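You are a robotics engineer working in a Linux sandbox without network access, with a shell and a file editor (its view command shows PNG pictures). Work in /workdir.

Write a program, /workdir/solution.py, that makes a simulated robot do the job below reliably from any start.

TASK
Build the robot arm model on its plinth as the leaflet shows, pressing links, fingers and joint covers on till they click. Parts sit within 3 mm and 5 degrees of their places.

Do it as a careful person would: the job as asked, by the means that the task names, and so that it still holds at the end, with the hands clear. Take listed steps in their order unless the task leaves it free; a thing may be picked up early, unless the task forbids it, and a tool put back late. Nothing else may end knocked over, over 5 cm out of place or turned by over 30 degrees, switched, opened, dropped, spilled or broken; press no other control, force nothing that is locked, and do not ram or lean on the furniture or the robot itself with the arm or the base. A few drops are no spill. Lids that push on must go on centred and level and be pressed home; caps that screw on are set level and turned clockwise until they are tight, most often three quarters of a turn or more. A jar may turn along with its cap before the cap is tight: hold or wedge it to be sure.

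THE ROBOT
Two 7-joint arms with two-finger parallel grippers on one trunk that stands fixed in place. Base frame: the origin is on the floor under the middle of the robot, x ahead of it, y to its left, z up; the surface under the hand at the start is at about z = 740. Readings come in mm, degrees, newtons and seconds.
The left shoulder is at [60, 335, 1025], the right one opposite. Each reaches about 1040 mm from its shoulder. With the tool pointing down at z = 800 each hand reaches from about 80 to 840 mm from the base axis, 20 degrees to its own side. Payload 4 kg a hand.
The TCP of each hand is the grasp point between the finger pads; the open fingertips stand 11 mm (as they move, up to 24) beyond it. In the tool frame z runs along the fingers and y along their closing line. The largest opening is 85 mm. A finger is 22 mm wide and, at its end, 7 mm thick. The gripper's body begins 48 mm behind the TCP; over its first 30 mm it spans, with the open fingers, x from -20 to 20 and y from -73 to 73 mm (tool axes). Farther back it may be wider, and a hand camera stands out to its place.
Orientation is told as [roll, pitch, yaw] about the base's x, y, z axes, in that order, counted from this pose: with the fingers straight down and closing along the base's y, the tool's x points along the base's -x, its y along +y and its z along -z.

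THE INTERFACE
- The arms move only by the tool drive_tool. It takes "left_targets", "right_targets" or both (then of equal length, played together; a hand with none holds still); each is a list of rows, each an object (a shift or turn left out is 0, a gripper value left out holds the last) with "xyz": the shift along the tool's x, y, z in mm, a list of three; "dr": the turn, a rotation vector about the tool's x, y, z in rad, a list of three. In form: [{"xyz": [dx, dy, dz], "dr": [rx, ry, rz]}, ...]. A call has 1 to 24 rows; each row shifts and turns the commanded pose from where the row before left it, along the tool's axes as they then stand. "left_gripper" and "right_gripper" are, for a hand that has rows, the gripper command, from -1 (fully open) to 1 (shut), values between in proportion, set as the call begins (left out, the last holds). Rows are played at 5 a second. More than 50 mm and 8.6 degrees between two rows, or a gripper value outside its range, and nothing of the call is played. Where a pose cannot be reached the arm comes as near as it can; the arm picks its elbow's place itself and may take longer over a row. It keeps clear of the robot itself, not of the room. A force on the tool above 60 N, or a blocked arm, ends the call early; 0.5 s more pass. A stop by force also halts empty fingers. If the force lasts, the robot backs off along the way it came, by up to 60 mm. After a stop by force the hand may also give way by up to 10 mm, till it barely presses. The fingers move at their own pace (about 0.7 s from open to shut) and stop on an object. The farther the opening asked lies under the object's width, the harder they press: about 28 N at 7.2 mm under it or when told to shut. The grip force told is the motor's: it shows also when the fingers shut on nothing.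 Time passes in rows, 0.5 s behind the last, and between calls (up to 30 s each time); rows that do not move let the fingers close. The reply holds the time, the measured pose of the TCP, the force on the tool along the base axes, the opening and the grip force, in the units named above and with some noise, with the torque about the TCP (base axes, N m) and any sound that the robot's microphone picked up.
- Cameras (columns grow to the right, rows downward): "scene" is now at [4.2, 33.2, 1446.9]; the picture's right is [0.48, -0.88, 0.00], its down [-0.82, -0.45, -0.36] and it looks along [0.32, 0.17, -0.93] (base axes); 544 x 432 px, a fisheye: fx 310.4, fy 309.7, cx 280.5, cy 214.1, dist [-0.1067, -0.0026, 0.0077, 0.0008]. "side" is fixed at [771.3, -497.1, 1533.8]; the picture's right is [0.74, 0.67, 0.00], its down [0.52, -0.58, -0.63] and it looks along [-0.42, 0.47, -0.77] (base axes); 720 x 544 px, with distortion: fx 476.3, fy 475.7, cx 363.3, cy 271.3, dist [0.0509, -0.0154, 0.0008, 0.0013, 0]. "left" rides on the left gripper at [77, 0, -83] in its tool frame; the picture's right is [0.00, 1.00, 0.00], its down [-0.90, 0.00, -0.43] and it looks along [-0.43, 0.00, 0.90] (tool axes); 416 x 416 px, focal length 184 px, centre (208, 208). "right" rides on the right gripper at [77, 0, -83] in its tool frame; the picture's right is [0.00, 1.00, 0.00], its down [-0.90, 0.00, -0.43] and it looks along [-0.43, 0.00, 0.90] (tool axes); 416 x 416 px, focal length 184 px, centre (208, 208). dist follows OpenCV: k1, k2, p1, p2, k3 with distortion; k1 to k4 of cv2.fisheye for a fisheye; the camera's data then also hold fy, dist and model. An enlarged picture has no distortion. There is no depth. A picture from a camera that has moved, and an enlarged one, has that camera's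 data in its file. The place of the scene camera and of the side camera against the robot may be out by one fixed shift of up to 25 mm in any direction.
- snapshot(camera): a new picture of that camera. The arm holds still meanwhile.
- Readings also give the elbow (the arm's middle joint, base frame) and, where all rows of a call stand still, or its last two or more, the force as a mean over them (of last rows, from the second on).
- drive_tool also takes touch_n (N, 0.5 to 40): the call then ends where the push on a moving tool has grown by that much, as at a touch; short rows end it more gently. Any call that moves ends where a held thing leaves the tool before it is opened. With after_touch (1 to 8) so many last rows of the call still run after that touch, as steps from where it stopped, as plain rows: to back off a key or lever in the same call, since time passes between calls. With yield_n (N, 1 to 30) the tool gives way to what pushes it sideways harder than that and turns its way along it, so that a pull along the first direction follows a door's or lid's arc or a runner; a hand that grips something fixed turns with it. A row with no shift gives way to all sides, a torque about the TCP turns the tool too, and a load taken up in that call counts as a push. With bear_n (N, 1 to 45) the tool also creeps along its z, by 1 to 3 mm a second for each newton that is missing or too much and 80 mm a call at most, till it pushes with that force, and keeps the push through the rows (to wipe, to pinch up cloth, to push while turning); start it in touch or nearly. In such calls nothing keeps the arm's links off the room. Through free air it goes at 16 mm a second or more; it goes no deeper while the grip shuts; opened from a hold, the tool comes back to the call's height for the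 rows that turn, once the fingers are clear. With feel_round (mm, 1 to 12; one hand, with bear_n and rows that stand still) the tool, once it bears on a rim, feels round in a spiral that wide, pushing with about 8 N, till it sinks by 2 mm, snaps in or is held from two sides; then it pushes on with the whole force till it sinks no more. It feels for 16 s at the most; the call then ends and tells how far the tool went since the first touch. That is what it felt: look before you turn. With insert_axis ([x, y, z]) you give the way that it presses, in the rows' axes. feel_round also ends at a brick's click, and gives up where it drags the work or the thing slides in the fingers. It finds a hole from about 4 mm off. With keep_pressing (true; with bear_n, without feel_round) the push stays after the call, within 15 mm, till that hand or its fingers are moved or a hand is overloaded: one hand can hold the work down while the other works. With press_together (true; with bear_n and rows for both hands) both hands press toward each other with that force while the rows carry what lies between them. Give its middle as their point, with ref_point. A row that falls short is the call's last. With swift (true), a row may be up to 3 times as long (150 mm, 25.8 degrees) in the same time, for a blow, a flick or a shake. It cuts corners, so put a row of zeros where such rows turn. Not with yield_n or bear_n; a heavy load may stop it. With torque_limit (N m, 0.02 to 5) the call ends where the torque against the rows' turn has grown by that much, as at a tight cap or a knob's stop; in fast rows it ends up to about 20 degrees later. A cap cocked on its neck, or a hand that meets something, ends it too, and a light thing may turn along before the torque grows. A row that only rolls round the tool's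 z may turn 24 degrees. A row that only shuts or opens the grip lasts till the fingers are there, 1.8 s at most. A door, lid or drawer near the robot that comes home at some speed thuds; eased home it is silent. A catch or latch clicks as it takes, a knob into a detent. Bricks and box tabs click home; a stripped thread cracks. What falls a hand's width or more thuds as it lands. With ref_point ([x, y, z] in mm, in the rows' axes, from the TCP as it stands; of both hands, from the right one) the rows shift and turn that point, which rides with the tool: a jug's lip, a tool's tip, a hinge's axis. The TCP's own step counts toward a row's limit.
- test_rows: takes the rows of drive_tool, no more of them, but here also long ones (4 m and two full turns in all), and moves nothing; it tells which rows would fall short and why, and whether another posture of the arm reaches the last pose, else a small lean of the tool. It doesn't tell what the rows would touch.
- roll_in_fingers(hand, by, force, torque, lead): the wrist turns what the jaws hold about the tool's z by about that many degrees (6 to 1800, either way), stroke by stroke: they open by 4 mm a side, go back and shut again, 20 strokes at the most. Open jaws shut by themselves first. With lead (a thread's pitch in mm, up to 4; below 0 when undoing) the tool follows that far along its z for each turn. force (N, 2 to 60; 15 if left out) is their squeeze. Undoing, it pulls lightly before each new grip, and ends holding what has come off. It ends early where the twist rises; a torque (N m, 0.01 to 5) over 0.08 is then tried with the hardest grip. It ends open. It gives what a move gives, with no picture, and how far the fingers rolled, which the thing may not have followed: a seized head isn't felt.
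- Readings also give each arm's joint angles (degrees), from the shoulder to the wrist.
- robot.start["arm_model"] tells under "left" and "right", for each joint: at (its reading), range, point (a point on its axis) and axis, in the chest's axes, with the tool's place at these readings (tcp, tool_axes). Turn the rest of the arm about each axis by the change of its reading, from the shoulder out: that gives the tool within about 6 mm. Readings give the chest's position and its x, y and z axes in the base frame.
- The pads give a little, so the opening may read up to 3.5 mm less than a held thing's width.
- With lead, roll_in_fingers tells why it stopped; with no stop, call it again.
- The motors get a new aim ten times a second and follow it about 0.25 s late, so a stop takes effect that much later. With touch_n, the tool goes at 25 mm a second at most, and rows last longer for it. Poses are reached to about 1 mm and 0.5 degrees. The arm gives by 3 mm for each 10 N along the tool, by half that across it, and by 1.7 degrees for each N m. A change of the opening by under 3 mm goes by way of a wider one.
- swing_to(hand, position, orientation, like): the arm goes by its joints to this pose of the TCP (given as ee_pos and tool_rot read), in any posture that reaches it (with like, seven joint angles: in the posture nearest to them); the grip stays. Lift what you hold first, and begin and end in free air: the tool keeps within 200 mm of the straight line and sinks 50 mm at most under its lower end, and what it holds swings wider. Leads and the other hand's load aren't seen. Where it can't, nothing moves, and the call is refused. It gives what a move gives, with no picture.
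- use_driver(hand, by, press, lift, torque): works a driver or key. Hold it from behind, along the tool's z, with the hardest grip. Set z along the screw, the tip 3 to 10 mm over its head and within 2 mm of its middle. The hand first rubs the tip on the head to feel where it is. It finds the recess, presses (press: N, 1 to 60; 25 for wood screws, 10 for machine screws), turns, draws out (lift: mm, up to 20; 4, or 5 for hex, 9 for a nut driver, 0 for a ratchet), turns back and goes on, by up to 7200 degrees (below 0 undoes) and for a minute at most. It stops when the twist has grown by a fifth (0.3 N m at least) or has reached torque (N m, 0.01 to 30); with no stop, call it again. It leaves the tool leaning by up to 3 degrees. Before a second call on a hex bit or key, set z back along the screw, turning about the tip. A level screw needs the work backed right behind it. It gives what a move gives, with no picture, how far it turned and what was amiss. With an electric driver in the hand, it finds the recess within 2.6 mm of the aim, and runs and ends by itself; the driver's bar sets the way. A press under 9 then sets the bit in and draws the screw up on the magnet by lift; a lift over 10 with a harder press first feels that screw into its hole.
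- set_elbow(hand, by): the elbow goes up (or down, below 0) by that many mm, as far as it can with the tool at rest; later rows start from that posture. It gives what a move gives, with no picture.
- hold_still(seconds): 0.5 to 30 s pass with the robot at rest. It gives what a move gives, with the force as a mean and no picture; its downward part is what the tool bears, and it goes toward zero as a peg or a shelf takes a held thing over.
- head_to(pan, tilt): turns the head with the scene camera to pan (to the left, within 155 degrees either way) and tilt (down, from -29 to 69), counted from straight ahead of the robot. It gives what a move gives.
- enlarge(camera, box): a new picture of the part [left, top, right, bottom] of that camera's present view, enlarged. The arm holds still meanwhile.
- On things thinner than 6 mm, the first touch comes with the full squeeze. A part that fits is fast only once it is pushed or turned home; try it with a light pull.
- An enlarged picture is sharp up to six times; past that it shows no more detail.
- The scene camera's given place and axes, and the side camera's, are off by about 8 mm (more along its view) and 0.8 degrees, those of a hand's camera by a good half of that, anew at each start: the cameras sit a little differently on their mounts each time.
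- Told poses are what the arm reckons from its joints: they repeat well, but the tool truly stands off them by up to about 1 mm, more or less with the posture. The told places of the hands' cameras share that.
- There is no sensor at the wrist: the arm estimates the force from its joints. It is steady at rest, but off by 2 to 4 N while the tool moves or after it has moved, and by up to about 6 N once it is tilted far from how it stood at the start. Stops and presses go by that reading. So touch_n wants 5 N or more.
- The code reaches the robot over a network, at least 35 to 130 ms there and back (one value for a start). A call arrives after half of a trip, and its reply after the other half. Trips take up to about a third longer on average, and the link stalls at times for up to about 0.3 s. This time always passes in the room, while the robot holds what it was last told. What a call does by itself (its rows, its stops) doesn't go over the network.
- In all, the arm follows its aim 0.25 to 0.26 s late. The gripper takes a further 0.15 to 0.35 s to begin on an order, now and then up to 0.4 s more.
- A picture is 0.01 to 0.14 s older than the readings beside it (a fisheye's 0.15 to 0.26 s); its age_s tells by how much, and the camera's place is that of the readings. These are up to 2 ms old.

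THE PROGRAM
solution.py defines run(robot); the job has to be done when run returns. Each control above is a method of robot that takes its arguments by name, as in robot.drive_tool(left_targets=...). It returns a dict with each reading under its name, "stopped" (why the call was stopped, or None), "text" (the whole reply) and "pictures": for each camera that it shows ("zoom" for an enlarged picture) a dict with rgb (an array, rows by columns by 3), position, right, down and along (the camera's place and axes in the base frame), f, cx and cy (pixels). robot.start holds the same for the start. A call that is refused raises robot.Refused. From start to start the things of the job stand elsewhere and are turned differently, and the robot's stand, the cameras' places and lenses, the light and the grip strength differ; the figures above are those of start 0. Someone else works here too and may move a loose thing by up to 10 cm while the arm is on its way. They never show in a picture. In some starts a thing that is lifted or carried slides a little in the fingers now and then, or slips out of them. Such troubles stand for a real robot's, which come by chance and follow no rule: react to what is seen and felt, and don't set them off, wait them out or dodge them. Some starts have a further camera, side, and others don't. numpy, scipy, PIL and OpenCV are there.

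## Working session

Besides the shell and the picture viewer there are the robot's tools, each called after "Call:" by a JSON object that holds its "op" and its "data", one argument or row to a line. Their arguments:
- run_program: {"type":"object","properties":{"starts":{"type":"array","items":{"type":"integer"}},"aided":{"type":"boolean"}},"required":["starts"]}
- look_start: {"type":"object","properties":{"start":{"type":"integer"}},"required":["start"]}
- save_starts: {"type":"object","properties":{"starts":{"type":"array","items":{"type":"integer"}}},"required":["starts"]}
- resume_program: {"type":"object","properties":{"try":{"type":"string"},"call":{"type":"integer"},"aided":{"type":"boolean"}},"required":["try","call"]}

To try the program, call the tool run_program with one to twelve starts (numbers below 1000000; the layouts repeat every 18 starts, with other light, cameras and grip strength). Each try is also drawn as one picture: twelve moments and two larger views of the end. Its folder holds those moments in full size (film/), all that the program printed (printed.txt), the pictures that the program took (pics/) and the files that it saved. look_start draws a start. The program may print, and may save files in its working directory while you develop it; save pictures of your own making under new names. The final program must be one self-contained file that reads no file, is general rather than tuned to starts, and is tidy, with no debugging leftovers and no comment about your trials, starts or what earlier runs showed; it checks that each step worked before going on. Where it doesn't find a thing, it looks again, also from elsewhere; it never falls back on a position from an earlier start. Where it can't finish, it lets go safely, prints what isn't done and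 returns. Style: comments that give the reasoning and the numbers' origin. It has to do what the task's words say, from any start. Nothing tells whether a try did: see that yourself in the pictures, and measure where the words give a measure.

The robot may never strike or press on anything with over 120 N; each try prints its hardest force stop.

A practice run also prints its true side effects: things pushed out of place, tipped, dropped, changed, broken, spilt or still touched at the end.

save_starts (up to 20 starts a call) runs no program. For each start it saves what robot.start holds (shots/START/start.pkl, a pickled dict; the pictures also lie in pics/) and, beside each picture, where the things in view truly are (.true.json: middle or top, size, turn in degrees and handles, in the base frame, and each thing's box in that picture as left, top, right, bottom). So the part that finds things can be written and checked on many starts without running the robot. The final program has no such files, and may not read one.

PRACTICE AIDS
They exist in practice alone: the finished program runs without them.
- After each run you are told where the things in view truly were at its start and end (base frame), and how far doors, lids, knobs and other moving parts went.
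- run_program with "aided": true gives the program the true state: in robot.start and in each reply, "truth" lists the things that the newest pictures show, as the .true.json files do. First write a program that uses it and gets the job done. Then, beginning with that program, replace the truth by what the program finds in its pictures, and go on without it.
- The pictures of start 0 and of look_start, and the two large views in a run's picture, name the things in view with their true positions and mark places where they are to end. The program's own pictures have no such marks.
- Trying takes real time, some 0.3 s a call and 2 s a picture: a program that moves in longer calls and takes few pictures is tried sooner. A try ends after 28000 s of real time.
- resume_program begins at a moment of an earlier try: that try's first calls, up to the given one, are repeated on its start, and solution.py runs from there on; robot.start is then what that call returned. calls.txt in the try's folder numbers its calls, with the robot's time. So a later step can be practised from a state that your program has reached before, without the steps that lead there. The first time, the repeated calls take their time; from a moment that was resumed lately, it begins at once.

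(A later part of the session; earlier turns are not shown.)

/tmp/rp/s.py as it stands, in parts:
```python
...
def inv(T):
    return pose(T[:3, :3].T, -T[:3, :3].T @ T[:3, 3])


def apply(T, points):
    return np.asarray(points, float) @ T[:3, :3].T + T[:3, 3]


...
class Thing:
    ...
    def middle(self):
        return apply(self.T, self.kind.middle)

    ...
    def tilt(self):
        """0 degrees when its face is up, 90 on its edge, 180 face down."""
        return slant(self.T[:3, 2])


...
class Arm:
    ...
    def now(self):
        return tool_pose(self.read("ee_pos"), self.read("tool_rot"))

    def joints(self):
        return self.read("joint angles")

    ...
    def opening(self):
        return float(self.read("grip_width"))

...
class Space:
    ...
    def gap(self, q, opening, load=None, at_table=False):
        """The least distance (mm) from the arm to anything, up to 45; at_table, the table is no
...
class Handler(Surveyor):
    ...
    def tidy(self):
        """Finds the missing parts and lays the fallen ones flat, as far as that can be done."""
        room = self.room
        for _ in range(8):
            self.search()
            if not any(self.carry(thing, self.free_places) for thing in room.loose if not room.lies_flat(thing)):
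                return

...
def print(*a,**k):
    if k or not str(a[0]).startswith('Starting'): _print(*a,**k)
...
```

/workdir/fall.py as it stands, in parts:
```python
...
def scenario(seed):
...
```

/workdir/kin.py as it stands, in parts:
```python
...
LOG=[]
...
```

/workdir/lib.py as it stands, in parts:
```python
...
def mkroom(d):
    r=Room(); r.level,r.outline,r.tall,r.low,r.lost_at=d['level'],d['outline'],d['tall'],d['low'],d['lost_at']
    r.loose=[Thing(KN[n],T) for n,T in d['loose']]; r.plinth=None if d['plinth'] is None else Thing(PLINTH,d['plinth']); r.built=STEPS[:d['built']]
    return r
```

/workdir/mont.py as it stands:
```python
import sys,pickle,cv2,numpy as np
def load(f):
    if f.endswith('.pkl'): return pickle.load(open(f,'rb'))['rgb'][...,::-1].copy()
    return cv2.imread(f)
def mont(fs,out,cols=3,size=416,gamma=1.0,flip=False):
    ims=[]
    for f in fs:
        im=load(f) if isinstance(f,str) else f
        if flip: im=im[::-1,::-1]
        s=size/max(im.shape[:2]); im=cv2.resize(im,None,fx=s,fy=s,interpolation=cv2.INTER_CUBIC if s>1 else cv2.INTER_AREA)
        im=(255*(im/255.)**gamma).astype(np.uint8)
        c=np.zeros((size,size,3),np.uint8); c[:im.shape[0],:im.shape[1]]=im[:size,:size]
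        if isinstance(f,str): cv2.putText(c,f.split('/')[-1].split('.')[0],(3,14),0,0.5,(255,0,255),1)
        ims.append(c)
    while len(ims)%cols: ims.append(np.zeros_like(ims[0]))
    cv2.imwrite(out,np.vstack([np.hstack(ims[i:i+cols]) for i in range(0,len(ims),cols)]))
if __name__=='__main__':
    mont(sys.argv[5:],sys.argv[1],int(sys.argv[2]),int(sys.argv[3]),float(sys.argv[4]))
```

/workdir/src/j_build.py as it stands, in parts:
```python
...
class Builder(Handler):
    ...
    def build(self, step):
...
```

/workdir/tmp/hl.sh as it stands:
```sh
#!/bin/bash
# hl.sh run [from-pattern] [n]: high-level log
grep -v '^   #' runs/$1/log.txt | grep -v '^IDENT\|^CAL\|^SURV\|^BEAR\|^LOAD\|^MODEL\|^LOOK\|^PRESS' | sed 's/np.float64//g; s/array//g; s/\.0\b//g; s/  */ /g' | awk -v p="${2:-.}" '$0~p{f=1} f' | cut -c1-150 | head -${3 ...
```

View /workdir/tmp/o.png

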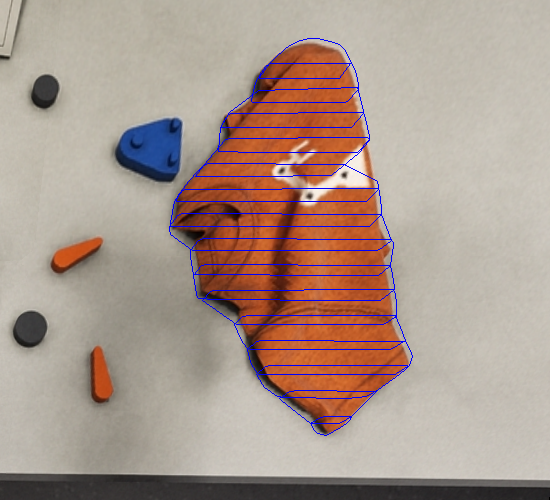

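```bash
cd /workdir && sed -i "s/r=Room(); r.level,r.outline,r.tall,r.low,r.lost_at=d\['level'\],d\['outline'\],d\['tall'\],d\['low'\],d\['lost_at'\]/r=Room(); r.level,r.outline,r.lost_at=d['level'],d['outline'],d['lost_at']; r.set_obstacles(d['tall'],d['low'])/" lib.py && cat > tmp/f1.py <<'E'
import sys; sys.path.insert(0,'/workdir')
from fall import *
import traceback
for seed in map(int,sys.argv[1:]):
    b,n,step,t,mode=scenario(seed); LOG.clear()
    print(seed,n,step.name,mode,round(t.tilt()),apply(inv(b.room.plinth.T),t.middle()).round(),b.room.plinth.T[:2,3].round())
    try: b.tidy(); b.build(step); print('ok')
    except Trouble as e:
        print('   ',e,[f.name for f in traceback.extract_tb(e.__traceback__)][1:])
        for l in LOG:
            if l[0]=='CARRY': print('   ',*l)
        tb=e.__traceback__
        while tb.tb_next: tb=tb.tb_next
        L=tb.tb_frame.f_locals
        if 'q' in L and 'self' in L and hasattr(L['self'],'gap'):
            sp=L['self']; a=sp.arm
            print('    from',a.joints().round(),a.now()[:3,3].round(),round(sp.gap(a.joints(),a.opening(),a.load),1),'to',L['q'].round(),L['goal'][:3,3].round(),round(sp.gap(L['q'],a.opening(),a.load),1),'open',a.opening(),a.load and a.load.kind.name)
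E
export OMP_NUM_THREADS=1; python3 tmp/f1.py 67 81 97 114 > tmp/a.txt & python3 tmp/f1.py 21 105 110 40 56 > tmp/b.txt; wait; cat tmp/a.txt tmp/b.txt
```

```text
67 14 gripper body near 178 [141.  57.  15.] [540. -70.]
    no free way for the left arm ['tidy', '<genexpr>', 'carry', 'put', 'come_near', 'travel', 'travel']
    CARRY gripper body left Grip w 54 lean 46 56 tilt 178 76 [ 399.46 -126.87  754.57] -> [ 395.42 -154.89  771.09]
    from [  60.   75.  -45.   52.   74.  106. -145.] [ 379. -147.  808.] 45.0 to [   3.   58.  -45.  116. -128.   17.   14.] [ 395. -140.  842.] 24.3 open 54.0 gripper body
81 1 gripper body on 90 [15. -6. 47.] [540.  30.]
    no free way for the right arm ['tidy', '<genexpr>', 'carry', 'put', 'come_near', 'travel', 'travel']
    CARRY gripper body right Grip w 61 lean 56 54 tilt 90 90 [524.53  35.55 786.81] -> [537.41 -66.86 767.  ]
    from [ 39.  62. -45.  96.  98.  91.  12.] [515.  36. 845.] 0.0 to [-23.  66. -45.  87. -17.  48. -68.] [539. -75. 826.] 39.1 open 60.94999980926514 gripper body
97 2 small cover near 90 [144. -83.  13.] [520. -10.]
    no free way for the left arm ['tidy', '<genexpr>', 'carry', 'take', 'take', 'come_near', 'travel', 'travel']
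    CARRY small cover left Grip w 26 lean 49 17 tilt 90 25 [376.46  73.21 752.97] -> [370.05  71.46 750.18]
    from [-57.  14. -45.  92.  10.  78. 101.] [ 410.  465. 1060.] 45.0 to [ 45.  71. -45.  67.  55. 110.  -9.] [365.  10. 817.] 22.1 open 85.1 None
114 2 small cover far 180 [106.  56.   6.] [520. -10.]
    no free way for the left arm ['build', 'pick_up', 'take', 'take', 'come_near', 'travel', 'travel']
    CARRY small cover right Grip w 26 lean 60 44 tilt 180 76 [413.85 -66.32 745.5 ] -> [385.09 -23.26 757.17]
    CARRY small cover right Grip w 26 lean 30 45 tilt 90 45 [385.09 -23.26 753.  ] -> [377.06 -28.06 752.59]
    from [-57.  14. -45.  92.  10.  78. 101.] [ 410.  465. 1060.] 45.0 to [  36.   39.  -20.   97.   17.   48. -153.] [377. -28. 836.] 7.7 open 85.1 None
21 5 medium cover near 0 [-123.   34.    6.] [500. -30.]
    the medium cover cannot be picked up ['build', 'pick_up']
105 5 outer finger far 90 [-91.   7.   7.] [500. -30.]
    the outer finger cannot be picked up ['build', 'pick_up']
110 10 large cover near 0 [-121.  -14.    6.] [540. -70.]
    the large cover cannot be picked up ['build', 'pick_up']
40 10 small cover on 90 [-62.  19.  39.] [540. -70.]
    the small cover cannot be picked up ['build', 'pick_up']
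56 6 small cover on 0 [31.  4. 32.] [520.  10.]
    the small cover cannot be picked up ['build', 'pick_up']
```

```bash
cd /workdir && sed -n '530,548p' runs/023_start19/log.txt | cut -c1-200 | sed 's/np.float64//g; s/array//g; s/\.0\b//g'; tmp/hl.sh 023_start19 "TROUBLE 7" 26; grep -h "^HOME" runs/023*/log.txt | awk '{print $NF}' | sort -n | head -8 | tr '\n' ' '
```

```text
   #535 875 drive l 3  [593.5, 69.6, 908.7] [-174.5, 87.8, -84.3] F [0.2, 6.2, 2.8] w 31.9 23.1 q [-31, 81, -48, 83, -50, 60, 140]  
PRESS 6.5 short -2.8 push 5.1 [] side [ 0.   -0.63  2.81]
   #536 876.2 drive l 3  [593.9, 68.8, 909.1] [-175.9, 87.8, -85.6] F [-1.1, 8.2, 1.9] w 31.9 22.9 q [-30, 81, -48, 83, -50, 60, 140]  
PRESS 8 short -3.6 push 7.1 [] side [ 0.37 -1.03  3.63]
   #537 877.5 drive l 3  [594.2, 67.9, 909.2] [-176.2, 87.8, -86] F [-1.4, 9.4, 3.6] w 31.9 22.4 q [-30, 81, -48, 83, -50, 60, 140]  
PRESS 9.5 short -4.5 push 8.3 [] side [ 0.44 -1.33  4.53]
   #538 878.7 drive l 3  [594.6, 67.3, 908.9] [-177.1, 87.8, -86.8] F [-1.7, 11.8, 4.8] w 31.9 22.8 q [-30, 81, -48, 83, -50, 60, 140]  
PRESS 11 short -5.1 push 10.6 [] side [ 0.11 -1.73  5.12]
   #539 879.9 drive l 3  [594.7, 66.7, 909.5] [-177.2, 87.9, -86.9] F [-1.3, 12.7, 4.4] w 31.9 22.5 q [-30, 81, -48, 83, -50, 60, 140]  
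PRESS 12.5 short -5.7 push 11.5 [] side [ 0.69 -1.83  5.74]
   #540 881.9 drive l 7  [592.5, 72.8, 908.6] [-173.1, 87.7, -83] F [0.2, -1, 3.7] w 31.9 23.6 q [-31, 81, -48, 83, -50, 60, 140]  
   #541 883.1 drive l 1 {'left_gripper': 0.04} [592.6, 73, 908.5] [-173.3, 87.7, -83.3] F [0.5, -1.1, 3.4] w 40.8 0 q [-31, 81, -48, 83, -50, 60, 140]  
   #542 884.3 drive l 3  [592.9, 93.9, 907.6] [-173.8, 87.7, -83.7] F [-1.2, 0.5, 2.7] w 40.8 0.1 q [-33, 81, -47, 82, -48, 62, 139]  
   #543 885.6 drive r 3  [592.7, -32.6, 910] [1.3, 67.7, -89] F [-1.5, -0.9, 2.5] w 0 16.3 q [-23, 64, -45, 88, -42, 45, 122]  
   #544 887 drive l 4  [592.9, 143.4, 905.3] [-172.7, 87.7, -82.6] F [-1.9, -0.5, 3.4] w 40.8 0 q [-36, 80, -44, 80, -46, 69, 137]  
MODEL 1 0.92 [540.29  29.47 738.92] [2.07 0.31] -179.98 TRUTH d [-0.5  0.5 -0.3] yaw -180 tilt 92
HOME medium cover 0
TROUBLE 7 the medium cover is not in its place
   #547 890.5 drive l 2 {'touch_n': 15} [592.9, 203.6, 903.4] [-173.6, 87.7, -83.5] F [-1.3, 0.6, 2.1] w 40.8 0.1 q [-40, 81, -42, 76, -43, 76, 135]  
TROUBLE 7 the medium cover is not in its place
STRAYS grey 0 [[1000, -497], [956, -582], [956, -615], [953, -351], [953, -393], [954, -426], [955, -551], [951, -304], [945, 313]]
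EXAMINE [945.25 313.43 752.3 ] 2 None []
EXAMINE [ 950.98 -304.28 752.3 ] 4 None []
EXAMINE [ 952.83 -350.75 752.3 ] 4 None []
EXAMINE [ 953.2 -392.67 752.3 ] 4 None []
EXAMINE [ 953.65 -425.72 752.3 ] 4 None []
EXAMINE [ 999.78 -497.28 752.3 ] 2 None []
STRAYS grey 1 [[430, 110], [568, 58], [568, 2], [492, 58], [492, 2]]
EXAMINE [568.16 58. 778.3 ] 4 ('medium cover', 179, ([593.81, 62.85, 772.08]), 'low', (26), 'TRUTH d [ 0.8 -0.2 1.1] yaw -144 tilt 180') 
CARRY medium cover left Grip w 32 lean 55 56 tilt 179 70 [593.81 62.85 772.08] -> [610.09 204.3 758.52]
ROUTE 6 [(593, 64, 816, 338), (642, 199, 816, 312), (619, 198, 840, 313), (607, 208, 865, 302), (609, 214, 896, 297), (610, 204, 934, 306), (610, 204,
EXAMINE [610.03 204.01 752.3 ] 4 ('medium cover', 1, ([597.57, 200.7 , 745.95]), 'low', (0), 'TRUTH d [ 0.6 -0.3 -0. ] yaw 91 tilt 0') 
STEP medium cover
ROUTE 5 [(597, 200, 789, 310), (613, 173, 789, 337), (584, 152, 816, 330), (559, 129, 846, 305), (539, 109, 878, 285), (522, 91, 910, 268)]
HOME medium cover 1
STEP large cover
ROUTE 9 [(303, -154, 790, 46), (318, -83, 790, 62), (334, -12, 790, 78), (349, 59, 790, 94), (364, 131, 790, 110), (459, 170, 790, 205), (461, 151, 79
HOME large cover 1
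VERDICT [1.3, 0.5, 1.2, 0.8, 0.6, 0.8, 1, 1.2, 0.8]
0.0 0.99 0.99 0.99 0.99 0.99 1.0 1.0 
```

```bash
cd /workdir; wc -l src/*.py; cat final.sh; cat mk.sh; ls; ls tmp | head -100
```

```text
    95 src/a_head.py
   287 src/b_parts.py
   178 src/c_vision.py
    74 src/d_kin.py
    60 src/dbg.py
   126 src/e_arm.py
   244 src/f_room.py
   216 src/g_find.py
   156 src/g_gfallen.py
   300 src/h_look.py
   165 src/i_move.py
   368 src/j_build.py
  2269 total
#!/bin/bash
# final.sh: the clean solution.py = src without the #DEV lines
cat src/[a-y]_*.py | grep -v '#DEV$' > solution.py
python3 -m py_compile solution.py && wc solution.py
#!/bin/bash
# mk.sh test.py : dev solution = src + logging + test main
cat src/[a-y]_*.py src/dbg.py $1 > solution.py
__pycache__
devlib.py
fall.py
final.sh
kin.py
lib.py
mk.sh
mont.py
pics
rect.py
replay.py
runs
shots
solution.py
src
start0
tmp
a.png
a.txt
armconst.txt
b.png
b.txt
ba.pkl
ba.py
drop.py
e1.py
e2.py
e3.py
e4.py
e5.py
e6.py
ed.py
f1.py
fits.pkl
gaps.py
h.py
hl.sh
m.png
o.png
r2.py
r3.py
room3.pkl
rooms.pkl
rooms.py
routes.py
scatter.py
scene0.png
scene1.png
sites.pkl
slips.py
sw.py
sw2.pkl
sw2.py
sw3.py
swings.pkl
swings.py
t.py
t1.py
t2.py
tr.py
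vis.py
x.py
x2.py
y.py
```

```bash
cd /workdir; cat src/a_head.py src/b_parts.py
```

```text
import collections
import contextlib
import functools
import itertools

import cv2
import numpy as np
from scipy.cluster.hierarchy import fcluster, linkage
from scipy.sparse.csgraph import dijkstra
from scipy.spatial import ConvexHull, cKDTree
from scipy.spatial.distance import cdist
from scipy.spatial.transform import Rotation

X, Y, Z = np.eye(3)
TOOL_DOWN = np.diag([-1.0, 1.0, -1.0])      # the tool's axes at roll = pitch = yaw = 0


class Trouble(Exception):
    """A step did not work; the caller looks again and tries anew."""

    weight = 1


class Lost(Trouble):
    """Something is not to be seen anywhere. More of the same search is seldom any use."""

    weight = 6


# --------------------------------------------------------------------------------------
# Poses: 4 x 4 matrices in mm
# --------------------------------------------------------------------------------------

def pose(R=np.eye(3), p=(0, 0, 0)):
    T = np.eye(4)
    T[:3, :3], T[:3, 3] = R, p
    return T


def shift(*p):
    return pose(p=np.ravel(p))


def turn(axis, degrees):
    return pose(cv2.Rodrigues(np.asarray(axis, float) * np.radians(degrees))[0])


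def inv(T):
    return pose(T[:3, :3].T, -T[:3, :3].T @ T[:3, 3])


def apply(T, points):
    return np.asarray(points, float) @ T[:3, :3].T + T[:3, 3]


def rotvec(T):
    return Rotation.from_matrix(T[:3, :3]).as_rotvec()


def from_six(d):
    """The pose made of a shift (mm) and a rotation vector (rad)."""
    return pose(cv2.Rodrigues(np.array(d[3:], float))[0], d[:3])


def to_six(T):
    return np.r_[T[:3, 3], rotvec(T)]


def apart(A, B):
    """Distance (mm) and angle (degrees) between two poses."""
    d = to_six(inv(A) @ B)
    return np.linalg.norm(d[:3]), np.degrees(np.linalg.norm(d[3:]))


def unit(v):
    return v / np.linalg.norm(v, axis=-1, keepdims=True)


def slant(v):
    """A unit vector's angle from straight up, in degrees."""
    return np.degrees(np.arccos(np.clip(v[2], -1, 1)))


def heading(T):
    return np.degrees(np.arctan2(T[1, 0], T[0, 0]))


def levelled(T, z):
    """The same place and heading, flat at that height."""
    return shift(T[0, 3], T[1, 3], z) @ turn(Z, heading(T))


def tool_pose(position, rpy):
    return pose(Rotation.from_euler("xyz", rpy, degrees=True).as_matrix() @ TOOL_DOWN, position)


# --------------------------------------------------------------------------------------
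# The kit
#
# Sizes are those of the parts, measured in enlarged pictures. A part's frame has its origin
# in the mouth of its socket, x to the model's right, y up in the finished model and z out of
# its face, so a part that lies pegs up has z up and its origin on the table.
# --------------------------------------------------------------------------------------

def circle(x, y, radius, n=48):
    a = np.arange(n) * 2 * np.pi / n
    return np.c_[x + radius * np.cos(a), y + radius * np.sin(a)]


def hull(*points):
    points = np.vstack(points)
    return points[cv2.convexHull(points.astype(np.float32), returnPoints=False)[:, 0]]


def prism(outline, z0, z1, chamfer=0.0):
    """The corners of a convex prism with chamfered ends."""
    along = unit(np.roll(outline, -1, 0) - outline)
    inward = np.c_[-along[:, 1], along[:, 0]]
    before = np.roll(inward, 1, 0)
    end = outline + chamfer * (inward + before) / (1 + np.sum(inward * before, 1))[:, None]
    rings = ((end, z0), (outline, z0 + chamfer), (outline, z1 - chamfer), (end, z1))
    return np.vstack([np.c_[ring, np.full(len(ring), z)] for ring, z in rings])


def box(x, y, z):
    return np.array(list(itertools.product(x, y, z)), float)


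def surface(piece, gap=5.0):
    """Points at most about gap mm apart over a piece, taken as a prism along z."""
    outline = hull(piece[:, :2]).astype(np.float32)
    low, high = piece.min(0), piece.max(0)
    x, y, z = (np.linspace(a, b, int((b - a) / gap) + 2) for a, b in zip(low, high))
    flat = [p for p in itertools.product(x, y) if cv2.pointPolygonTest(outline, p, False) >= 0]
    for a, b in zip(outline, np.roll(outline, -1, 0)):
        flat += list(np.linspace(a, b, int(np.linalg.norm(b - a) / gap) + 1, endpoint=False))
    return np.array([(*p, h) for p in flat for h in z[[0, -1]]])


class Kind:
    """A part's colour and shape: convex pieces, the plate first; pegs are (x, y, radius, length)."""

    def __init__(self, name, colour, outline, thick, pegs=(), more=(), foot=0.0):
        self.name, self.colour, self.thick, self.pegs = name, colour, thick, pegs
        self.solid = [prism(outline, foot, thick, min(0.7, thick - foot)), *more]
        self.pieces = self.solid + [prism(circle(x, y, r, 16), thick, thick + length)
                                    for x, y, r, length in pegs]
        self.corners = np.vstack(self.pieces)
        self.points = np.vstack([surface(piece) for piece in self.pieces])
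        self.middle = np.r_[(self.corners.min(0) + self.corners.max(0))[:2] / 2, (foot + thick) / 2]
        self.radius = np.linalg.norm((self.corners - self.middle)[:, :2], axis=1).max()

    def peg_length(self, at):
        return next(length for x, y, _, length in self.pegs if (x, y) == at)


def rounded(xs, ys, radius):
    return hull(*(circle(x, y, radius) for x in xs for y in ys))


ELBOW = (-35, 92)                       # from the shoulder, on the upper arm
WRIST = (108, 22)                       # from the elbow, on the forearm
KNUCKLES = ((-17, -35), (17, -35))      # from the wrist, on the gripper body
HOLE = (-18, 26)                        # the middle of the plinth's hole; its label is at -y
TENON = np.vstack([box((-16, 16), (-70.8, -52), (0,)), box((-12, 12), (-70.8, -52), (20,)),
                   box((-14.6, 14.6), (-72,), (1.2,)), box((-11, 11), (-72,), (18.8,))])

PLINTH = Kind("plinth", "grey", rounded((-63, 63), (-44, 44), 12), 26)
LABEL = Kind("plinth's label", "yellow", hull(box((-56, 56), (-50, -32), (0,))[:, :2]), 26, foot=26)
POST = Kind("shoulder post", "green", hull(circle(0, 0, 25.9), [(-23, -52), (23, -52)]), 20,
            [(0, 0, 10, 11)], [TENON])
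UPPER = Kind("upper arm", "blue", hull(circle(0, 0, 23.9), circle(*ELBOW, 19.9)), 16,
             [(*ELBOW, 8.5, 10), (0, 0, 7.5, 7)])
FORE = Kind("forearm", "green", hull(circle(0, 0, 19.9), circle(*WRIST, 15.9)), 14,
            [(*WRIST, 7, 9), (0, 0, 7, 7)])
BODY = Kind("gripper body", "blue", hull(circle(0, 0, 15.95), rounded((-23, 23), (-41, -29), 4)), 14,
            [(*KNUCKLES[0], 4.8, 8), (*KNUCKLES[1], 4.8, 8), (0, 0, 6, 7)])
FINGER = Kind("finger", "orange", hull(circle(0, 0, 9), circle(0, -40, 4)), 12)
LARGE, MEDIUM, SMALL = (Kind(f"{size} cover", "grey", hull(circle(0, 0, radius)), 11)
                        for size, radius in (("large", 19), ("medium", 16), ("small", 13)))
COVERS = (LARGE, MEDIUM, SMALL)
KINDS = (POST, UPPER, FORE, BODY, FINGER, *COVERS)


class Thing:
    """A part at a pose."""

    def __init__(self, kind, T=np.eye(4)):
        self.kind, self.T = kind, T

    def middle(self):
        return apply(self.T, self.kind.middle)

    def corners(self):
        return apply(self.T, self.kind.corners)

    def pieces(self):
        return [apply(self.T, piece) for piece in self.kind.pieces]

    def points(self):
        return apply(self.T, self.kind.points)

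    def tilt(self):
        """0 degrees when its face is up, 90 on its edge, 180 face down."""
        return slant(self.T[:3, 2])


# --------------------------------------------------------------------------------------
# The hand, and ways to hold the parts
# --------------------------------------------------------------------------------------

def tip_length(opening):
    """How far the fingertips stand beyond the TCP (11 mm open, 24 mm shut; their link swings)."""
    return float(np.interp(opening, [0, 20, 40, 60, 85], [24, 24, 22.6, 19.1, 11.2]))


def finger_boxes(opening):
    """Boxes (x, y and z ranges in the tool frame) round the pads, then round the links behind them."""
    tip, half = tip_length(opening), opening / 2
    one = np.array([((-11, 11), (half, half + 7.5), (tip - 38, tip)),
                    ((-11, 11), (half + 7, half + 15), (tip - 50, tip - 14)),
                    ((-20, 20), (half - 4, half + 15), (-48, tip - 38)),
                    ((-14, 14), (half + 15, half + 33), (-48, tip - 44)),
                    ((-20, 20), (0, 73), (-78, -48))])
    other = one.copy()
    other[:, 1] = -one[:, 1, ::-1]
    return np.stack([one, other], 1).reshape(-1, 3, 2)


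# The rest of the hand, as seen in pictures: the gripper's housing, the camera, the wrist's visor.
HAND = np.array([((-62, 40), (-45, 45), (-145, -70)),
                 ((0, 93), (-16, 16), (-110, -68)),
                 ((0, 88), (-47, 47), (-195, -145))], float)
LIMBS = np.array([47, 54, 57, 57])      # radii of the wrist, the forearm, the upper arm and its base
STEEPEST = 60                       # degrees from upright; beyond that the hand meets the table


def from_hand(points, opening):
    """How far each point (tool frame) is from the hand."""
    boxes = np.vstack([finger_boxes(opening), HAND])
    outside = (np.maximum(np.maximum(low[:, None] - along, along - high[:, None]), 0)
               for along, (low, high) in zip(points.T, boxes.transpose(1, 2, 0)))
    return np.sqrt(sum(part ** 2 for part in outside).min(0))


def undersides(T, opening):
    """The height of the lowest corner of each of the hand's boxes, the two pads first."""
    return T[2, 3] + (np.vstack([finger_boxes(opening), HAND]) * T[2, :3, None]).min(2).sum(1)


def across(kind, at, side):
    """A frame in the middle between two pads that close on the part's sides, and their distance."""
    frame = shift(*at, 0) @ turn(Z, side)
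    x, y, _ = apply(inv(frame), kind.points).T
    y = y[np.abs(x) <= 11]          # a pad is 22 mm wide
    return frame @ shift(0, (y.max() + y.min()) / 2, 0), np.ptp(y)


class Grip:
    """The tool's pose G in a part's frame, the part's width there, and the opening to come with."""

    def __init__(self, G, width, play=16.0, rank=0):
        self.G, self.width, self.opening = G, width, min(width + play, 85)
        self.rank = rank        # the lower, the safer

    def back(self, T):
        """The way the open hand comes from and leaves by, with the part at T."""
        return -(T @ self.G)[:3, 2]


class Hold(Grip):
    """A grip on a part that lies face up: where, with the camera toward which side, leaning how far.

    The lean is about the closing line, toward the camera, so the pads stay flat on the part's
    sides. The fingertips end lift mm over the part's back: they touch neither the table nor,
    later, the part that it is pressed on.
    """

    def __init__(self, kind, at, side, lean=0, width=None, lift=2.0, **rest):
        frame, width = (shift(*at, 0) @ turn(Z, side), width) if width else across(kind, at, side)
        self.side, self.lean = side, lean
        low_corner = 11 * np.sin(np.radians(abs(lean)))
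        super().__init__(frame @ shift(-lean / 6, 0, lift + low_corner) @ turn(Y, lean) @ turn(X, 180)
                         @ shift(0, 0, -tip_length(width - 2)), width, **rest)

    def back(self, T):
        return Z


def direction(v):
    return np.degrees(np.arctan2(v[1], v[0]))


# For building, a part is held at its socket, so that the push goes straight through the grip.
# The three low joints get a lean, which lifts the level arm clear of what lies on the table.
BUILD = {POST: ((0, -2), 90, 15), UPPER: ((-1, 3), direction(ELBOW), 15),
         FORE: ((4, 1), direction(WRIST), 0), BODY: ((0, -14.5), 180, 0), FINGER: ((0, -3), 90, 0),
         LARGE: ((0, 0), 90, 8), MEDIUM: ((0, 0), 90, 0), SMALL: ((0, 0), 90, 0)}


# For carrying, it is held near its middle where there is room.
CARRY = {POST: [((0, -8), 90)],
         UPPER: [(np.multiply(ELBOW, share), direction(ELBOW)) for share in (0.45, 0.1, 0.9)],
         FORE: [(np.multiply(WRIST, share), direction(WRIST)) for share in (0.45, 0.1, 0.9)],
         BODY: [((0, -14.5), 0), ((0, -35), 90)],
         FINGER: [((0, -8), 90), ((0, -17), 0), ((0, -8), 60), ((0, -8), 120)],
         **{kind: [((0, 0), side) for side in range(0, 180, 30)] for kind in COVERS}}


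def carrying_holds(kind):
    """The holds for moving a part about the table, the upright ones first."""
    if kind is PLINTH:      # too wide for the jaws, but the wall between its hole and its back is not
        return [Hold(kind, (HOLE[0], 46), side, lean, width=20, lift=12, play=6)
                for lean in (0, -12) for side in (0, 180)]
    holds = [Hold(kind, at, side + back, lean, rank=rank * (kind not in COVERS))
             for lean in (0, -20, 20, -35, -48) for rank, (at, side) in enumerate(CARRY[kind]) for back in (0, 180)]
    # A part with no room beside it is taken by a peg, the pads in line with its weight.
    return holds + [Hold(kind, (x, y), direction(kind.middle - (x, y, 0)) + side, width=2 * radius,
                         lift=kind.thick + 1, play=10)
                    for x, y, radius, _ in kind.pegs[:1] for side in (90, 270)]


def pinches(thing):
    """Grips on a part however it lies: on its sides or on face and back, from wherever is open."""
    kind, floor, found = thing.kind, thing.corners()[:, 2].min(), []
    lines = [(frame @ shift(0, 0, kind.thick / 2), width)
             for frame, width in (across(kind, *grip) for grip in CARRY[kind])]
    lines.append((shift(kind.middle) @ turn(X, 90), kind.thick))
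    for rank, (frame, width) in enumerate(lines):
        tip = tip_length(width - 2)
        for angle, back in itertools.product(range(0, 360, 6), (0, 180)):
            T = thing.T @ frame @ turn(Y, angle) @ turn(Z, back)
            if slant(-T[:3, 2]) > STEEPEST or slant(T[:3, 1] * np.sign(T[2, 1])) < 55:
                continue
            depth = 9
            if rank == len(lines) - 1:      # face and back: only 17 mm in from the edge, to let it lean far
                x, _, z = apply(inv(T), thing.points()).T
                depth = min(depth, 17 + z[np.abs(x) < 6].min())
            T = T @ shift(0, 0, depth - tip)
            up = unit(Z - T[:3, 1] * T[2, 1])       # along the pads
            rise = max(floor + 3 - undersides(T, width + 16)[:2].min(), 0) / up[2]
            grip = Grip(inv(thing.T) @ shift(up * rise) @ T, width, rank=rank * (kind not in COVERS))
            if rise < 12.5 and from_hand(apply(inv(grip.G), kind.points), grip.opening).min() > 3:
                found.append(grip)
    return found


def tipped(kind, grip, degrees):
    """The pose of a face-up part after it is tipped up by so much, toward an upright hand."""
    toward = unit(-grip.G[:3, 2] * (1, 1, 0) + 1e-6 * X)
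    far_edge = shift(toward * (kind.corners @ toward).min())
    T = far_edge @ turn(np.cross(toward, Z), degrees) @ inv(far_edge)
    return shift(0, 0, -apply(T, kind.corners)[:, 2].min()) @ T


class Step:
    """A step of the leaflet: a part, its seat in the plinth's frame, and the step that bears it."""

    def __init__(self, kind, host=None, at=(0, 0), name=None):
        self.kind, self.host, self.name = kind, host, name or kind.name
        self.hold = Hold(kind, *BUILD[kind])
        if host is None:    # upright in the hole, its shoulders on the plinth, its peg to the label
            self.seat = shift(HOLE[0], HOLE[1] + POST.thick / 2, PLINTH.thick + 52) @ turn(X, 90)
        else:
            self.seat = host.seat @ shift(*at, host.kind.thick)
        self.way = -Z if host is None else Y        # the way it goes in, in the plinth's frame
        self.depth = 20 if host is None else host.kind.peg_length(at)
        # The rearmost part on the joint's axis is the one to brace.
        self.backing = host.host if host and host.host and at == (0, 0) else host


def leaflet():
    post = Step(POST)
    upper = Step(UPPER, post)
    fore = Step(FORE, upper, ELBOW)
    body = Step(BODY, fore, WRIST)
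    fingers = [Step(FINGER, body, at, f"{which} finger") for at, which in zip(KNUCKLES, ("inner", "outer"))]
    return [post, upper, fore, body, *fingers, Step(SMALL, body), Step(MEDIUM, fore), Step(LARGE, upper)]


STEPS = leaflet()
```

```bash
cd /workdir; cat src/c_vision.py src/d_kin.py src/e_arm.py
```

```text
# --------------------------------------------------------------------------------------
# Measuring: a known shape is fitted to the edges in pictures
# --------------------------------------------------------------------------------------

class View:
    """A picture without distortion, and the camera's pose (x right, y down, z along)."""

    def __init__(self, picture, mount_error=np.eye(4), hidden=()):
        axes = np.array([picture["right"], picture["down"], picture["along"]]).T
        self.told = pose(Rotation.from_matrix(axes).as_matrix(), picture["position"])
        self.T = self.told @ mount_error
        self.rgb = np.asarray(picture["rgb"], np.float32)
        self.f = picture["f"]
        self.centre = np.array([picture["cx"], picture["cy"]]) - 0.5    # in array indices
        self.size = np.array(self.rgb.shape[1::-1])
        self.hidden = list(hidden)      # convex pieces (base frame) that cover part of the view

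    def project(self, points, T=None):
        v = apply(inv(self.T if T is None else T), points)
        return self.centre + self.f * v[..., :2] / np.maximum(v[..., 2:], 1.0)

    def rays(self, pixels):
        flat = (np.asarray(pixels, float) - self.centre) / self.f
        return np.concatenate([flat, np.ones_like(flat[..., :1])], -1) @ self.T[:3, :3].T

    def on_level(self, pixels, z):
        rays = self.rays(pixels)
        return self.T[:3, 3] + rays * (z - self.T[2, 3]) / rays[..., 2:]

    def scale(self, point):
        """Pixels to a millimetre at that point."""
        return self.f / max(apply(inv(self.T), point)[2], 1.0)

    def mask(self, pieces, margin=0):
        mask = np.zeros(self.rgb.shape[:2], np.uint8)
        for piece in pieces:
            depth = apply(inv(self.T), piece)[:, 2] - 15        # what is nearer than that is cut off
            front, back = piece[depth > 0, None], piece[depth <= 0]
            if not len(front):
                continue
            share = depth[depth > 0, None] / (depth[depth > 0, None] - depth[depth <= 0])
            cut = np.concatenate([front, front + share[..., None] * (back - front)], 1).reshape(-1, 3)
            corners = cv2.convexHull(np.round(np.clip(self.project(cut), -1e6, 1e6)).astype(np.int32))
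            cv2.fillConvexPoly(mask, corners, 1)
            if margin:
                cv2.polylines(mask, [corners], True, 1, 2 * margin + 1)
        return mask


def sample(picture, pixels):
    """The picture's values at rows of pixels, in batches that OpenCV takes."""
    return np.concatenate([cv2.remap(picture, rows, None, cv2.INTER_LINEAR, borderMode=cv2.BORDER_REPLICATE)
                           for rows in np.array_split(pixels.astype(np.float32), len(pixels) // 30000 + 1)])


def likeness(rgb, colour):
    """0 to 1: how much a pixel has that colour. Ratios of channels hold in shadow too.

    Grey has no such scale: it is only darker and bluer than the table beside it, and not coloured.
    """
    r, g, b = np.moveaxis(rgb, -1, 0)
    if colour == "grey":
        value = rgb.max(-1) + 10
        return (2 * np.clip(np.log((b + 10) / (r + 10)), -0.25, 0.15) - np.log(value)
                - 4 * np.maximum(np.ptp(rgb, axis=-1) / value - 0.17, 0))
    lead = {"green": g - np.maximum(r, 0.8 * b + 0.2 * r),
            "blue": b - np.maximum(r, 0.7 * g + 0.3 * r),
            "orange": np.minimum(r - b, 2 * (r - g)) * 0.6,
            "yellow": np.minimum(np.minimum(r, g) - b, 2 * g - r - b + 10)}[colour]
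    return np.clip((lead / (rgb.max(-1) + 12) - 0.08) / 0.17, 0, 1)


def rim_points(view, T, kind, around=()):
    """Points (in the part's frame) on its outline in the view, and the outward normals there."""
    points, normals = [], []
    for piece in kind.solid:
        pixels = view.project(apply(T, piece))
        ring = cv2.convexHull(pixels.astype(np.float32), returnPoints=False)[:, 0]
        a, b = ring, np.roll(ring, -1)
        side = pixels[b] - pixels[a]
        length = np.linalg.norm(side, axis=1) + 1e-9
        ends = np.cumsum(length)
        spots = np.arange(1, ends[-1], np.clip(ends[-1] / 150, 2, 6))
        k = np.searchsorted(ends, spots)
        share = (1 - (ends[k] - spots) / length[k])[:, None]
        point = piece[a[k]] * (1 - share) + piece[b[k]] * share
        normal = (side / length[:, None])[k] @ np.array([[0, -1], [1, 0]])
        others = [apply(T, other) for other in kind.pieces if other is not piece]
        covered = view.mask([*others, *around, *view.hidden], 3)
        covered[:4], covered[-4:], covered[:, :4], covered[:, -4:] = 1, 1, 1, 1
        u = np.clip(np.round(view.project(apply(T, point))), 0, view.size - 1).astype(int)
        seen = covered[u[:, 1], u[:, 0]] == 0
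        points.append(point[seen])
        normals.append(normal[seen])
    return np.vstack(points), np.vstack(normals)


def find_edges(view, pixels, normals, colour, reach):
    """How far (px) along each normal the part really ends; NaN where no such edge is in reach."""
    step, depth = 0.5, 7        # each side of an edge is averaged over 7 steps of half a pixel
    s = np.arange(-round(reach / step) - depth, round(reach / step) + depth + 1) * step
    line = pixels[:, None] + s[None, :, None] * normals[:, None]
    across = (normals @ np.array([[0, 1], [-1, 0]]))[:, None]
    rgb = np.mean([sample(view.rgb, line + k * across) for k in (-1.5, 0, 1.5)], 0)
    total = np.cumsum(likeness(rgb, colour), 1) / depth
    fall = 2 * total[:, depth:-depth] - total[:, :-2 * depth] - total[:, 2 * depth:]
    if colour == "grey":        # on the plinth, a cover may be the lighter one
        fall = np.maximum(fall, -0.6 * fall)
    rows = np.arange(len(pixels))
    best = np.argmax(fall - 0.25 * np.abs(s[depth:-depth]) / max(reach, 3), 1)
    clear = fall[rows, best] > (0.2 if colour == "grey" else 0.35)
    # The colour ratio tells which edge it is, the steepest change next to it tells where.
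    slope = np.linalg.norm(rgb[:, 2:] - rgb[:, :-2], axis=2)
    near = best[:, None] + depth - 1 + np.arange(-4, 5)
    peak = near[rows, np.argmax(slope[rows[:, None], near], 1)]
    before, at, after = (slope[rows, peak + k] for k in (-1, 0, 1))
    fine = np.clip(0.5 * (before - after) / np.minimum(before - 2 * at + after, -1e-6), -1, 1)
    found = s[peak + 1] + fine * step
    spot = pixels + found[:, None] * normals
    clear &= np.all((spot > 2) & (spot < view.size - 3), 1)
    return np.where(clear, found, np.nan)


def match(view, T, kind, reach_mm, around=()):
    """Rim points with the edge pixels found for them, and how many points were tried."""
    points, normals = rim_points(view, T, kind, around)
    if not len(points):
        return points, normals, normals, 0
    pixels = view.project(apply(T, points))
    reach = max(2.0, reach_mm * view.scale(apply(T, kind.middle)))
    off = find_edges(view, pixels, normals, kind.colour, reach)
    ok = np.isfinite(off)
    return points[ok], normals[ok], (pixels + off[:, None] * normals)[ok], len(points)


def solve_robustly(misses, d, spread, cut):
    """Gauss-Newton on misses(d) in px, with Tukey's weights; d has the given prior spread."""
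    nudge = np.diag(spread) * 1e-3
    for _ in range(4):
        miss = misses(d)
        J = np.array([misses(d + n) - miss for n in nudge]).T * 1e3
        weight = np.clip(1 - (miss / cut) ** 2, 0, 1) ** 2 / (0.5 * cut) ** 2
        normal = J.T @ (J * weight[:, None]) + np.eye(len(d))
        d = d - spread * np.linalg.solve(normal, J.T @ (weight * miss) + d / spread)
    return d


def spread_of(shifts, turns):
    return np.r_[np.broadcast_to(shifts, 3), np.radians(np.broadcast_to(turns, 3))]


def fit(parts, guess, views, spread, reach=5.0, around=(), prior=None):
    """The pose of a rigid group of parts, and the share of its visible rim that lies on an edge.

    spread tells how far the pose may be from the prior (else the guess), along and about the
    group's own axes; around are other pieces, over which the rim is not used.
    """
    prior = guess if prior is None else prior
    d = to_six(inv(prior) @ guess)
    scale = max(view.scale(apply(guess, parts[-1].middle())) for view in views)
    for mm in [*np.geomspace(reach, 0.6, 5), 0.5]:
        T, found = prior @ from_six(d), []
        for view, part in itertools.product(views, parts):
            others = [apply(T, piece) for other in parts if other is not part for piece in other.pieces()]
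            points, *rest = match(view, T @ part.T, part.kind, mm, [*around, *others])
            found.append((view, apply(part.T, points), *rest))
        if sum(len(m[1]) for m in found) < 12:
            return guess, 0.0

        def misses(d):
            T = prior @ from_six(d)
            return np.concatenate([np.sum((view.project(apply(T, points)) - edges) * normals, 1)
                                   for view, points, normals, edges, _ in found])

        d = solve_robustly(misses, d, spread, max(1.2, 1.3 * mm * scale * min(1, mm)))
    close = np.abs(misses(d)) < max(0.8, 0.25 * scale)
    return prior @ from_six(d), close.sum() / max(sum(m[4] for m in found), 40)

# --------------------------------------------------------------------------------------
# The arms' kinematics
# --------------------------------------------------------------------------------------

class Chain:
    """One arm's joints, from robot.start["arm_model"]."""

    MARGIN = np.array([15, 8, 15, 5, 20, 8, 14])   # degrees kept from the joints' ends

    def __init__(self, model, chest):
        self.at = np.array(model["at"])
        self.range = np.array(model["range"])
        self.points = apply(chest, model["point"])
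        self.axes = unit(np.array(model["axis"]) @ chest[:3, :3].T)
        self.tool = chest @ pose(Rotation.from_matrix(np.array(model["tool_axes"]).T).as_matrix(),
                                 model["tcp"])
        self.shoulder = self.points[1]
        self.side = np.sign(self.shoulder[1])
        self.wrist = apply(inv(self.tool), self.points[5])
        self.span = np.linalg.norm(self.points[[3, 5]] - self.points[[1, 3]], axis=1)

    def forward(self, q):
        """The tool's pose, and a point on each joint's axis and that axis."""
        R, t = np.eye(3), np.zeros(3)
        points, axes = np.empty((7, 3)), np.empty((7, 3))
        for j, angle in enumerate(np.radians(q - self.at)):
            points[j], axes[j] = R @ self.points[j] + t, R @ self.axes[j]
            R = R @ cv2.Rodrigues(self.axes[j] * angle)[0]
            t = points[j] - R @ self.points[j]
        return pose(R, t) @ self.tool, points, axes

    def refine(self, goal, q):
        """Newton steps from q to the goal; joint 3, which sets the elbow, stays."""
        q, free = np.array(q, float), [0, 1, 3, 4, 5, 6]
        for _ in range(30):
            T, points, axes = self.forward(q)
            error = np.r_[(goal[:3, 3] - T[:3, 3]) / 300, rotvec(goal @ inv(T))]
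            if np.abs(error).max() < 1e-3:
                return q
            J = np.hstack([np.cross(axes, T[:3, 3] - points) / 300, axes]).T[:, free]
            step = np.degrees(J.T @ np.linalg.solve(J @ J.T + 1e-3 * np.eye(6), error))
            q[free] += step * min(1, 30 / np.abs(step).max())
        return None

    def within(self, q, share=1.0):
        """Whether the joints keep that share of their margins."""
        margin = share * self.MARGIN
        return bool(np.all((q > self.range[:, 0] + margin) & (q < self.range[:, 1] - margin)))

    def solve(self, goal):
        """Joint angles for the pose with the elbow high and outward, or None.

        The wrist is bent the way it is at the start, so no move has to pass its straight posture.
        """
        to_wrist = apply(goal, self.wrist) - self.shoulder
        upper, lower = self.span
        bend = (to_wrist @ to_wrist - upper ** 2 - lower ** 2) / (2 * upper * lower)
        if not np.cos(np.radians(self.range[3, 1] - self.MARGIN[3])) < bend < np.cos(np.radians(25)):
            return None
        bearing = -self.side * np.degrees(np.arctan2(to_wrist[1], to_wrist[0]))
        for elbow in (-45, -62, -20, -78, 5):
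            q = np.array([bearing + elbow / 2, 45, elbow, np.degrees(np.arccos(bend)), 20, 60, 0])
            T, _, axes = self.forward(q)
            q[6] += np.degrees(rotvec(goal @ inv(T)) @ axes[6])
            q = self.refine(goal, q)
            if q is None:
                continue
            if q[5] < 0:
                q = np.r_[q[:4], q[4] + 180, -q[5], q[6] + 180]
            q = (q + 180) % 360 - 180
            if q[5] > 18 and self.within(q):
                return q
        return None

# --------------------------------------------------------------------------------------
# Moving an arm and using its camera
# --------------------------------------------------------------------------------------

class Arm:
    def __init__(self, rig, name):
        self.rig, self.name = rig, name
        start = rig.robot.start
        self.chain = Chain(start["arm_model"][name],
                           pose(np.array(start["chest axes"]).T, start["chest position"]))
        self.aim = self.now()           # the commanded pose, which the rows count from
        self.lens = View(start["pictures"][name])
        self.mount = inv(self.now()) @ self.lens.told
        self.mount_error = np.eye(4)
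        self.load = None                # the part it holds, as a Thing in the tool frame
        self.hold = None                # and how it holds it

    def other(self):
        return self.rig.left if self is self.rig.right else self.rig.right

    def read(self, what):
        return np.array(self.rig.reading[f"{self.name}_{what}"], float)

    def now(self):
        return tool_pose(self.read("ee_pos"), self.read("tool_rot"))

    def joints(self):
        return self.read("joint angles")

    def force(self):
        return self.read("force")

    def opening(self):
        return float(self.read("grip_width"))

    def camera(self):
        """The camera's pose in the tool frame."""
        return self.mount @ self.mount_error

    def drive(self, rows, opening=None, **options):
        if opening is not None:
            options[f"{self.name}_gripper"] = float(1 - 2 * np.clip(opening, 0, 85) / 85)
        return self.rig.call("drive_tool", **{f"{self.name}_targets": rows}, **options)

    def move(self, *goals, step=40.0, rest=0, opening=None, **options):
        """Straight lines through the goals, step mm a row. Returns why it stopped, or None."""
        poses = [self.aim]
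        for goal in goals:
            start = poses[-1]
            d = to_six(inv(start) @ goal)
            n = max(1, int(np.ceil(np.linalg.norm(d[:3]) / step)), int(np.ceil(apart(start, goal)[1] / 8)))
            poses += [start @ from_six(d * k / n) for k in range(1, n + 1)]
        poses += [poses[-1]] * rest
        rows = [to_six(inv(a) @ b) for a, b in zip(poses, poses[1:])]
        rows = [{"xyz": d[:3].tolist(), "dr": d[3:].tolist()} for d in rows]
        for k in range(0, len(rows), 24):
            reply = self.drive(rows[k:k + 24], opening, **options)
            self.aim = poses[min(k + 24, len(rows))]
            if reply["stopped"] or "out of reach" in reply["text"]:
                self.aim = self.now()
                return reply["stopped"] or "out of reach"
        return None

    def go(self, *goals, **options):
        """A move through free air, where any stop is trouble."""
        stop = self.move(*goals, **options)
        if stop:
            raise Trouble(f"{self.name} arm: {stop}")

    def settle(self, goal, within=0.35, step=40.0):
        """Goes to the goal and takes out what the joints' friction leaves over."""
        self.go(goal, rest=2, step=step)
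        for _ in range(4):
            distance, angle = apart(self.now(), goal)
            if distance < within and angle < within:
                break
            # Joints that stick overshoot a full correction.
            self.go(self.aim @ from_six(0.6 * to_six(inv(self.now()) @ goal)), rest=2)

    def grip(self, opening):
        self.move(self.aim, opening=opening)

    def swing(self, q):
        """Goes to these joint angles; by rows along the same way if the robot will not swing."""
        goal = self.chain.forward(q)[0]
        rpy = Rotation.from_matrix(goal[:3, :3] @ TOOL_DOWN).as_euler("xyz", degrees=True)
        try:
            stop = self.rig.call("swing_to", hand=self.name, position=goal[:3, 3].tolist(),
                                 orientation=rpy.tolist(), like=np.asarray(q).tolist())["stopped"]
            self.aim = self.now() if stop else goal
        except self.rig.robot.Refused:
            stop = self.move(*(self.chain.forward(k)[0] for k in np.linspace(self.joints(), q, 9)[1:]))
        if stop:
            raise Trouble(f"{self.name} arm: {stop}")

    def view(self, points=None, margin=8.0):
        """A picture: the whole view, or enlarged round these points and so many mm more."""
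        if points is None:
            picture = self.rig.call("snapshot", camera=self.name)["pictures"][self.name]
        else:
            T, full = self.now() @ self.camera(), self.lens.size[0]
            pixels = np.clip(self.lens.project(points, T), 0, full)
            low, high = pixels.min(0), pixels.max(0)
            room = margin * self.lens.f / max(apply(inv(T), points)[:, 2].mean(), 50)
            half = np.clip((high - low).max() / 2 + room, full / 12, full / 2)      # six times at most
            centre = np.clip((low + high) / 2, half, full - half)
            window = np.r_[centre - half, centre + half].tolist()
            picture = self.rig.call("enlarge", camera=self.name, box=window)["pictures"]["zoom"]
        hidden = [apply(self.now(), box(*ranges)) for ranges in finger_boxes(self.opening())]
        return View(picture, self.mount_error, hidden)


class Rig:
    """The robot with its latest readings."""

    def __init__(self, robot):
        self.robot, self.reading, self.heard = robot, dict(robot.start), ""
        self.left, self.right = Arm(self, "left"), Arm(self, "right")

    def call(self, control, **arguments):
        reply = getattr(self.robot, control)(**arguments)
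        self.reading.update(reply)
        self.heard += " " + str(reply.get("heard") or "")
        return reply
```

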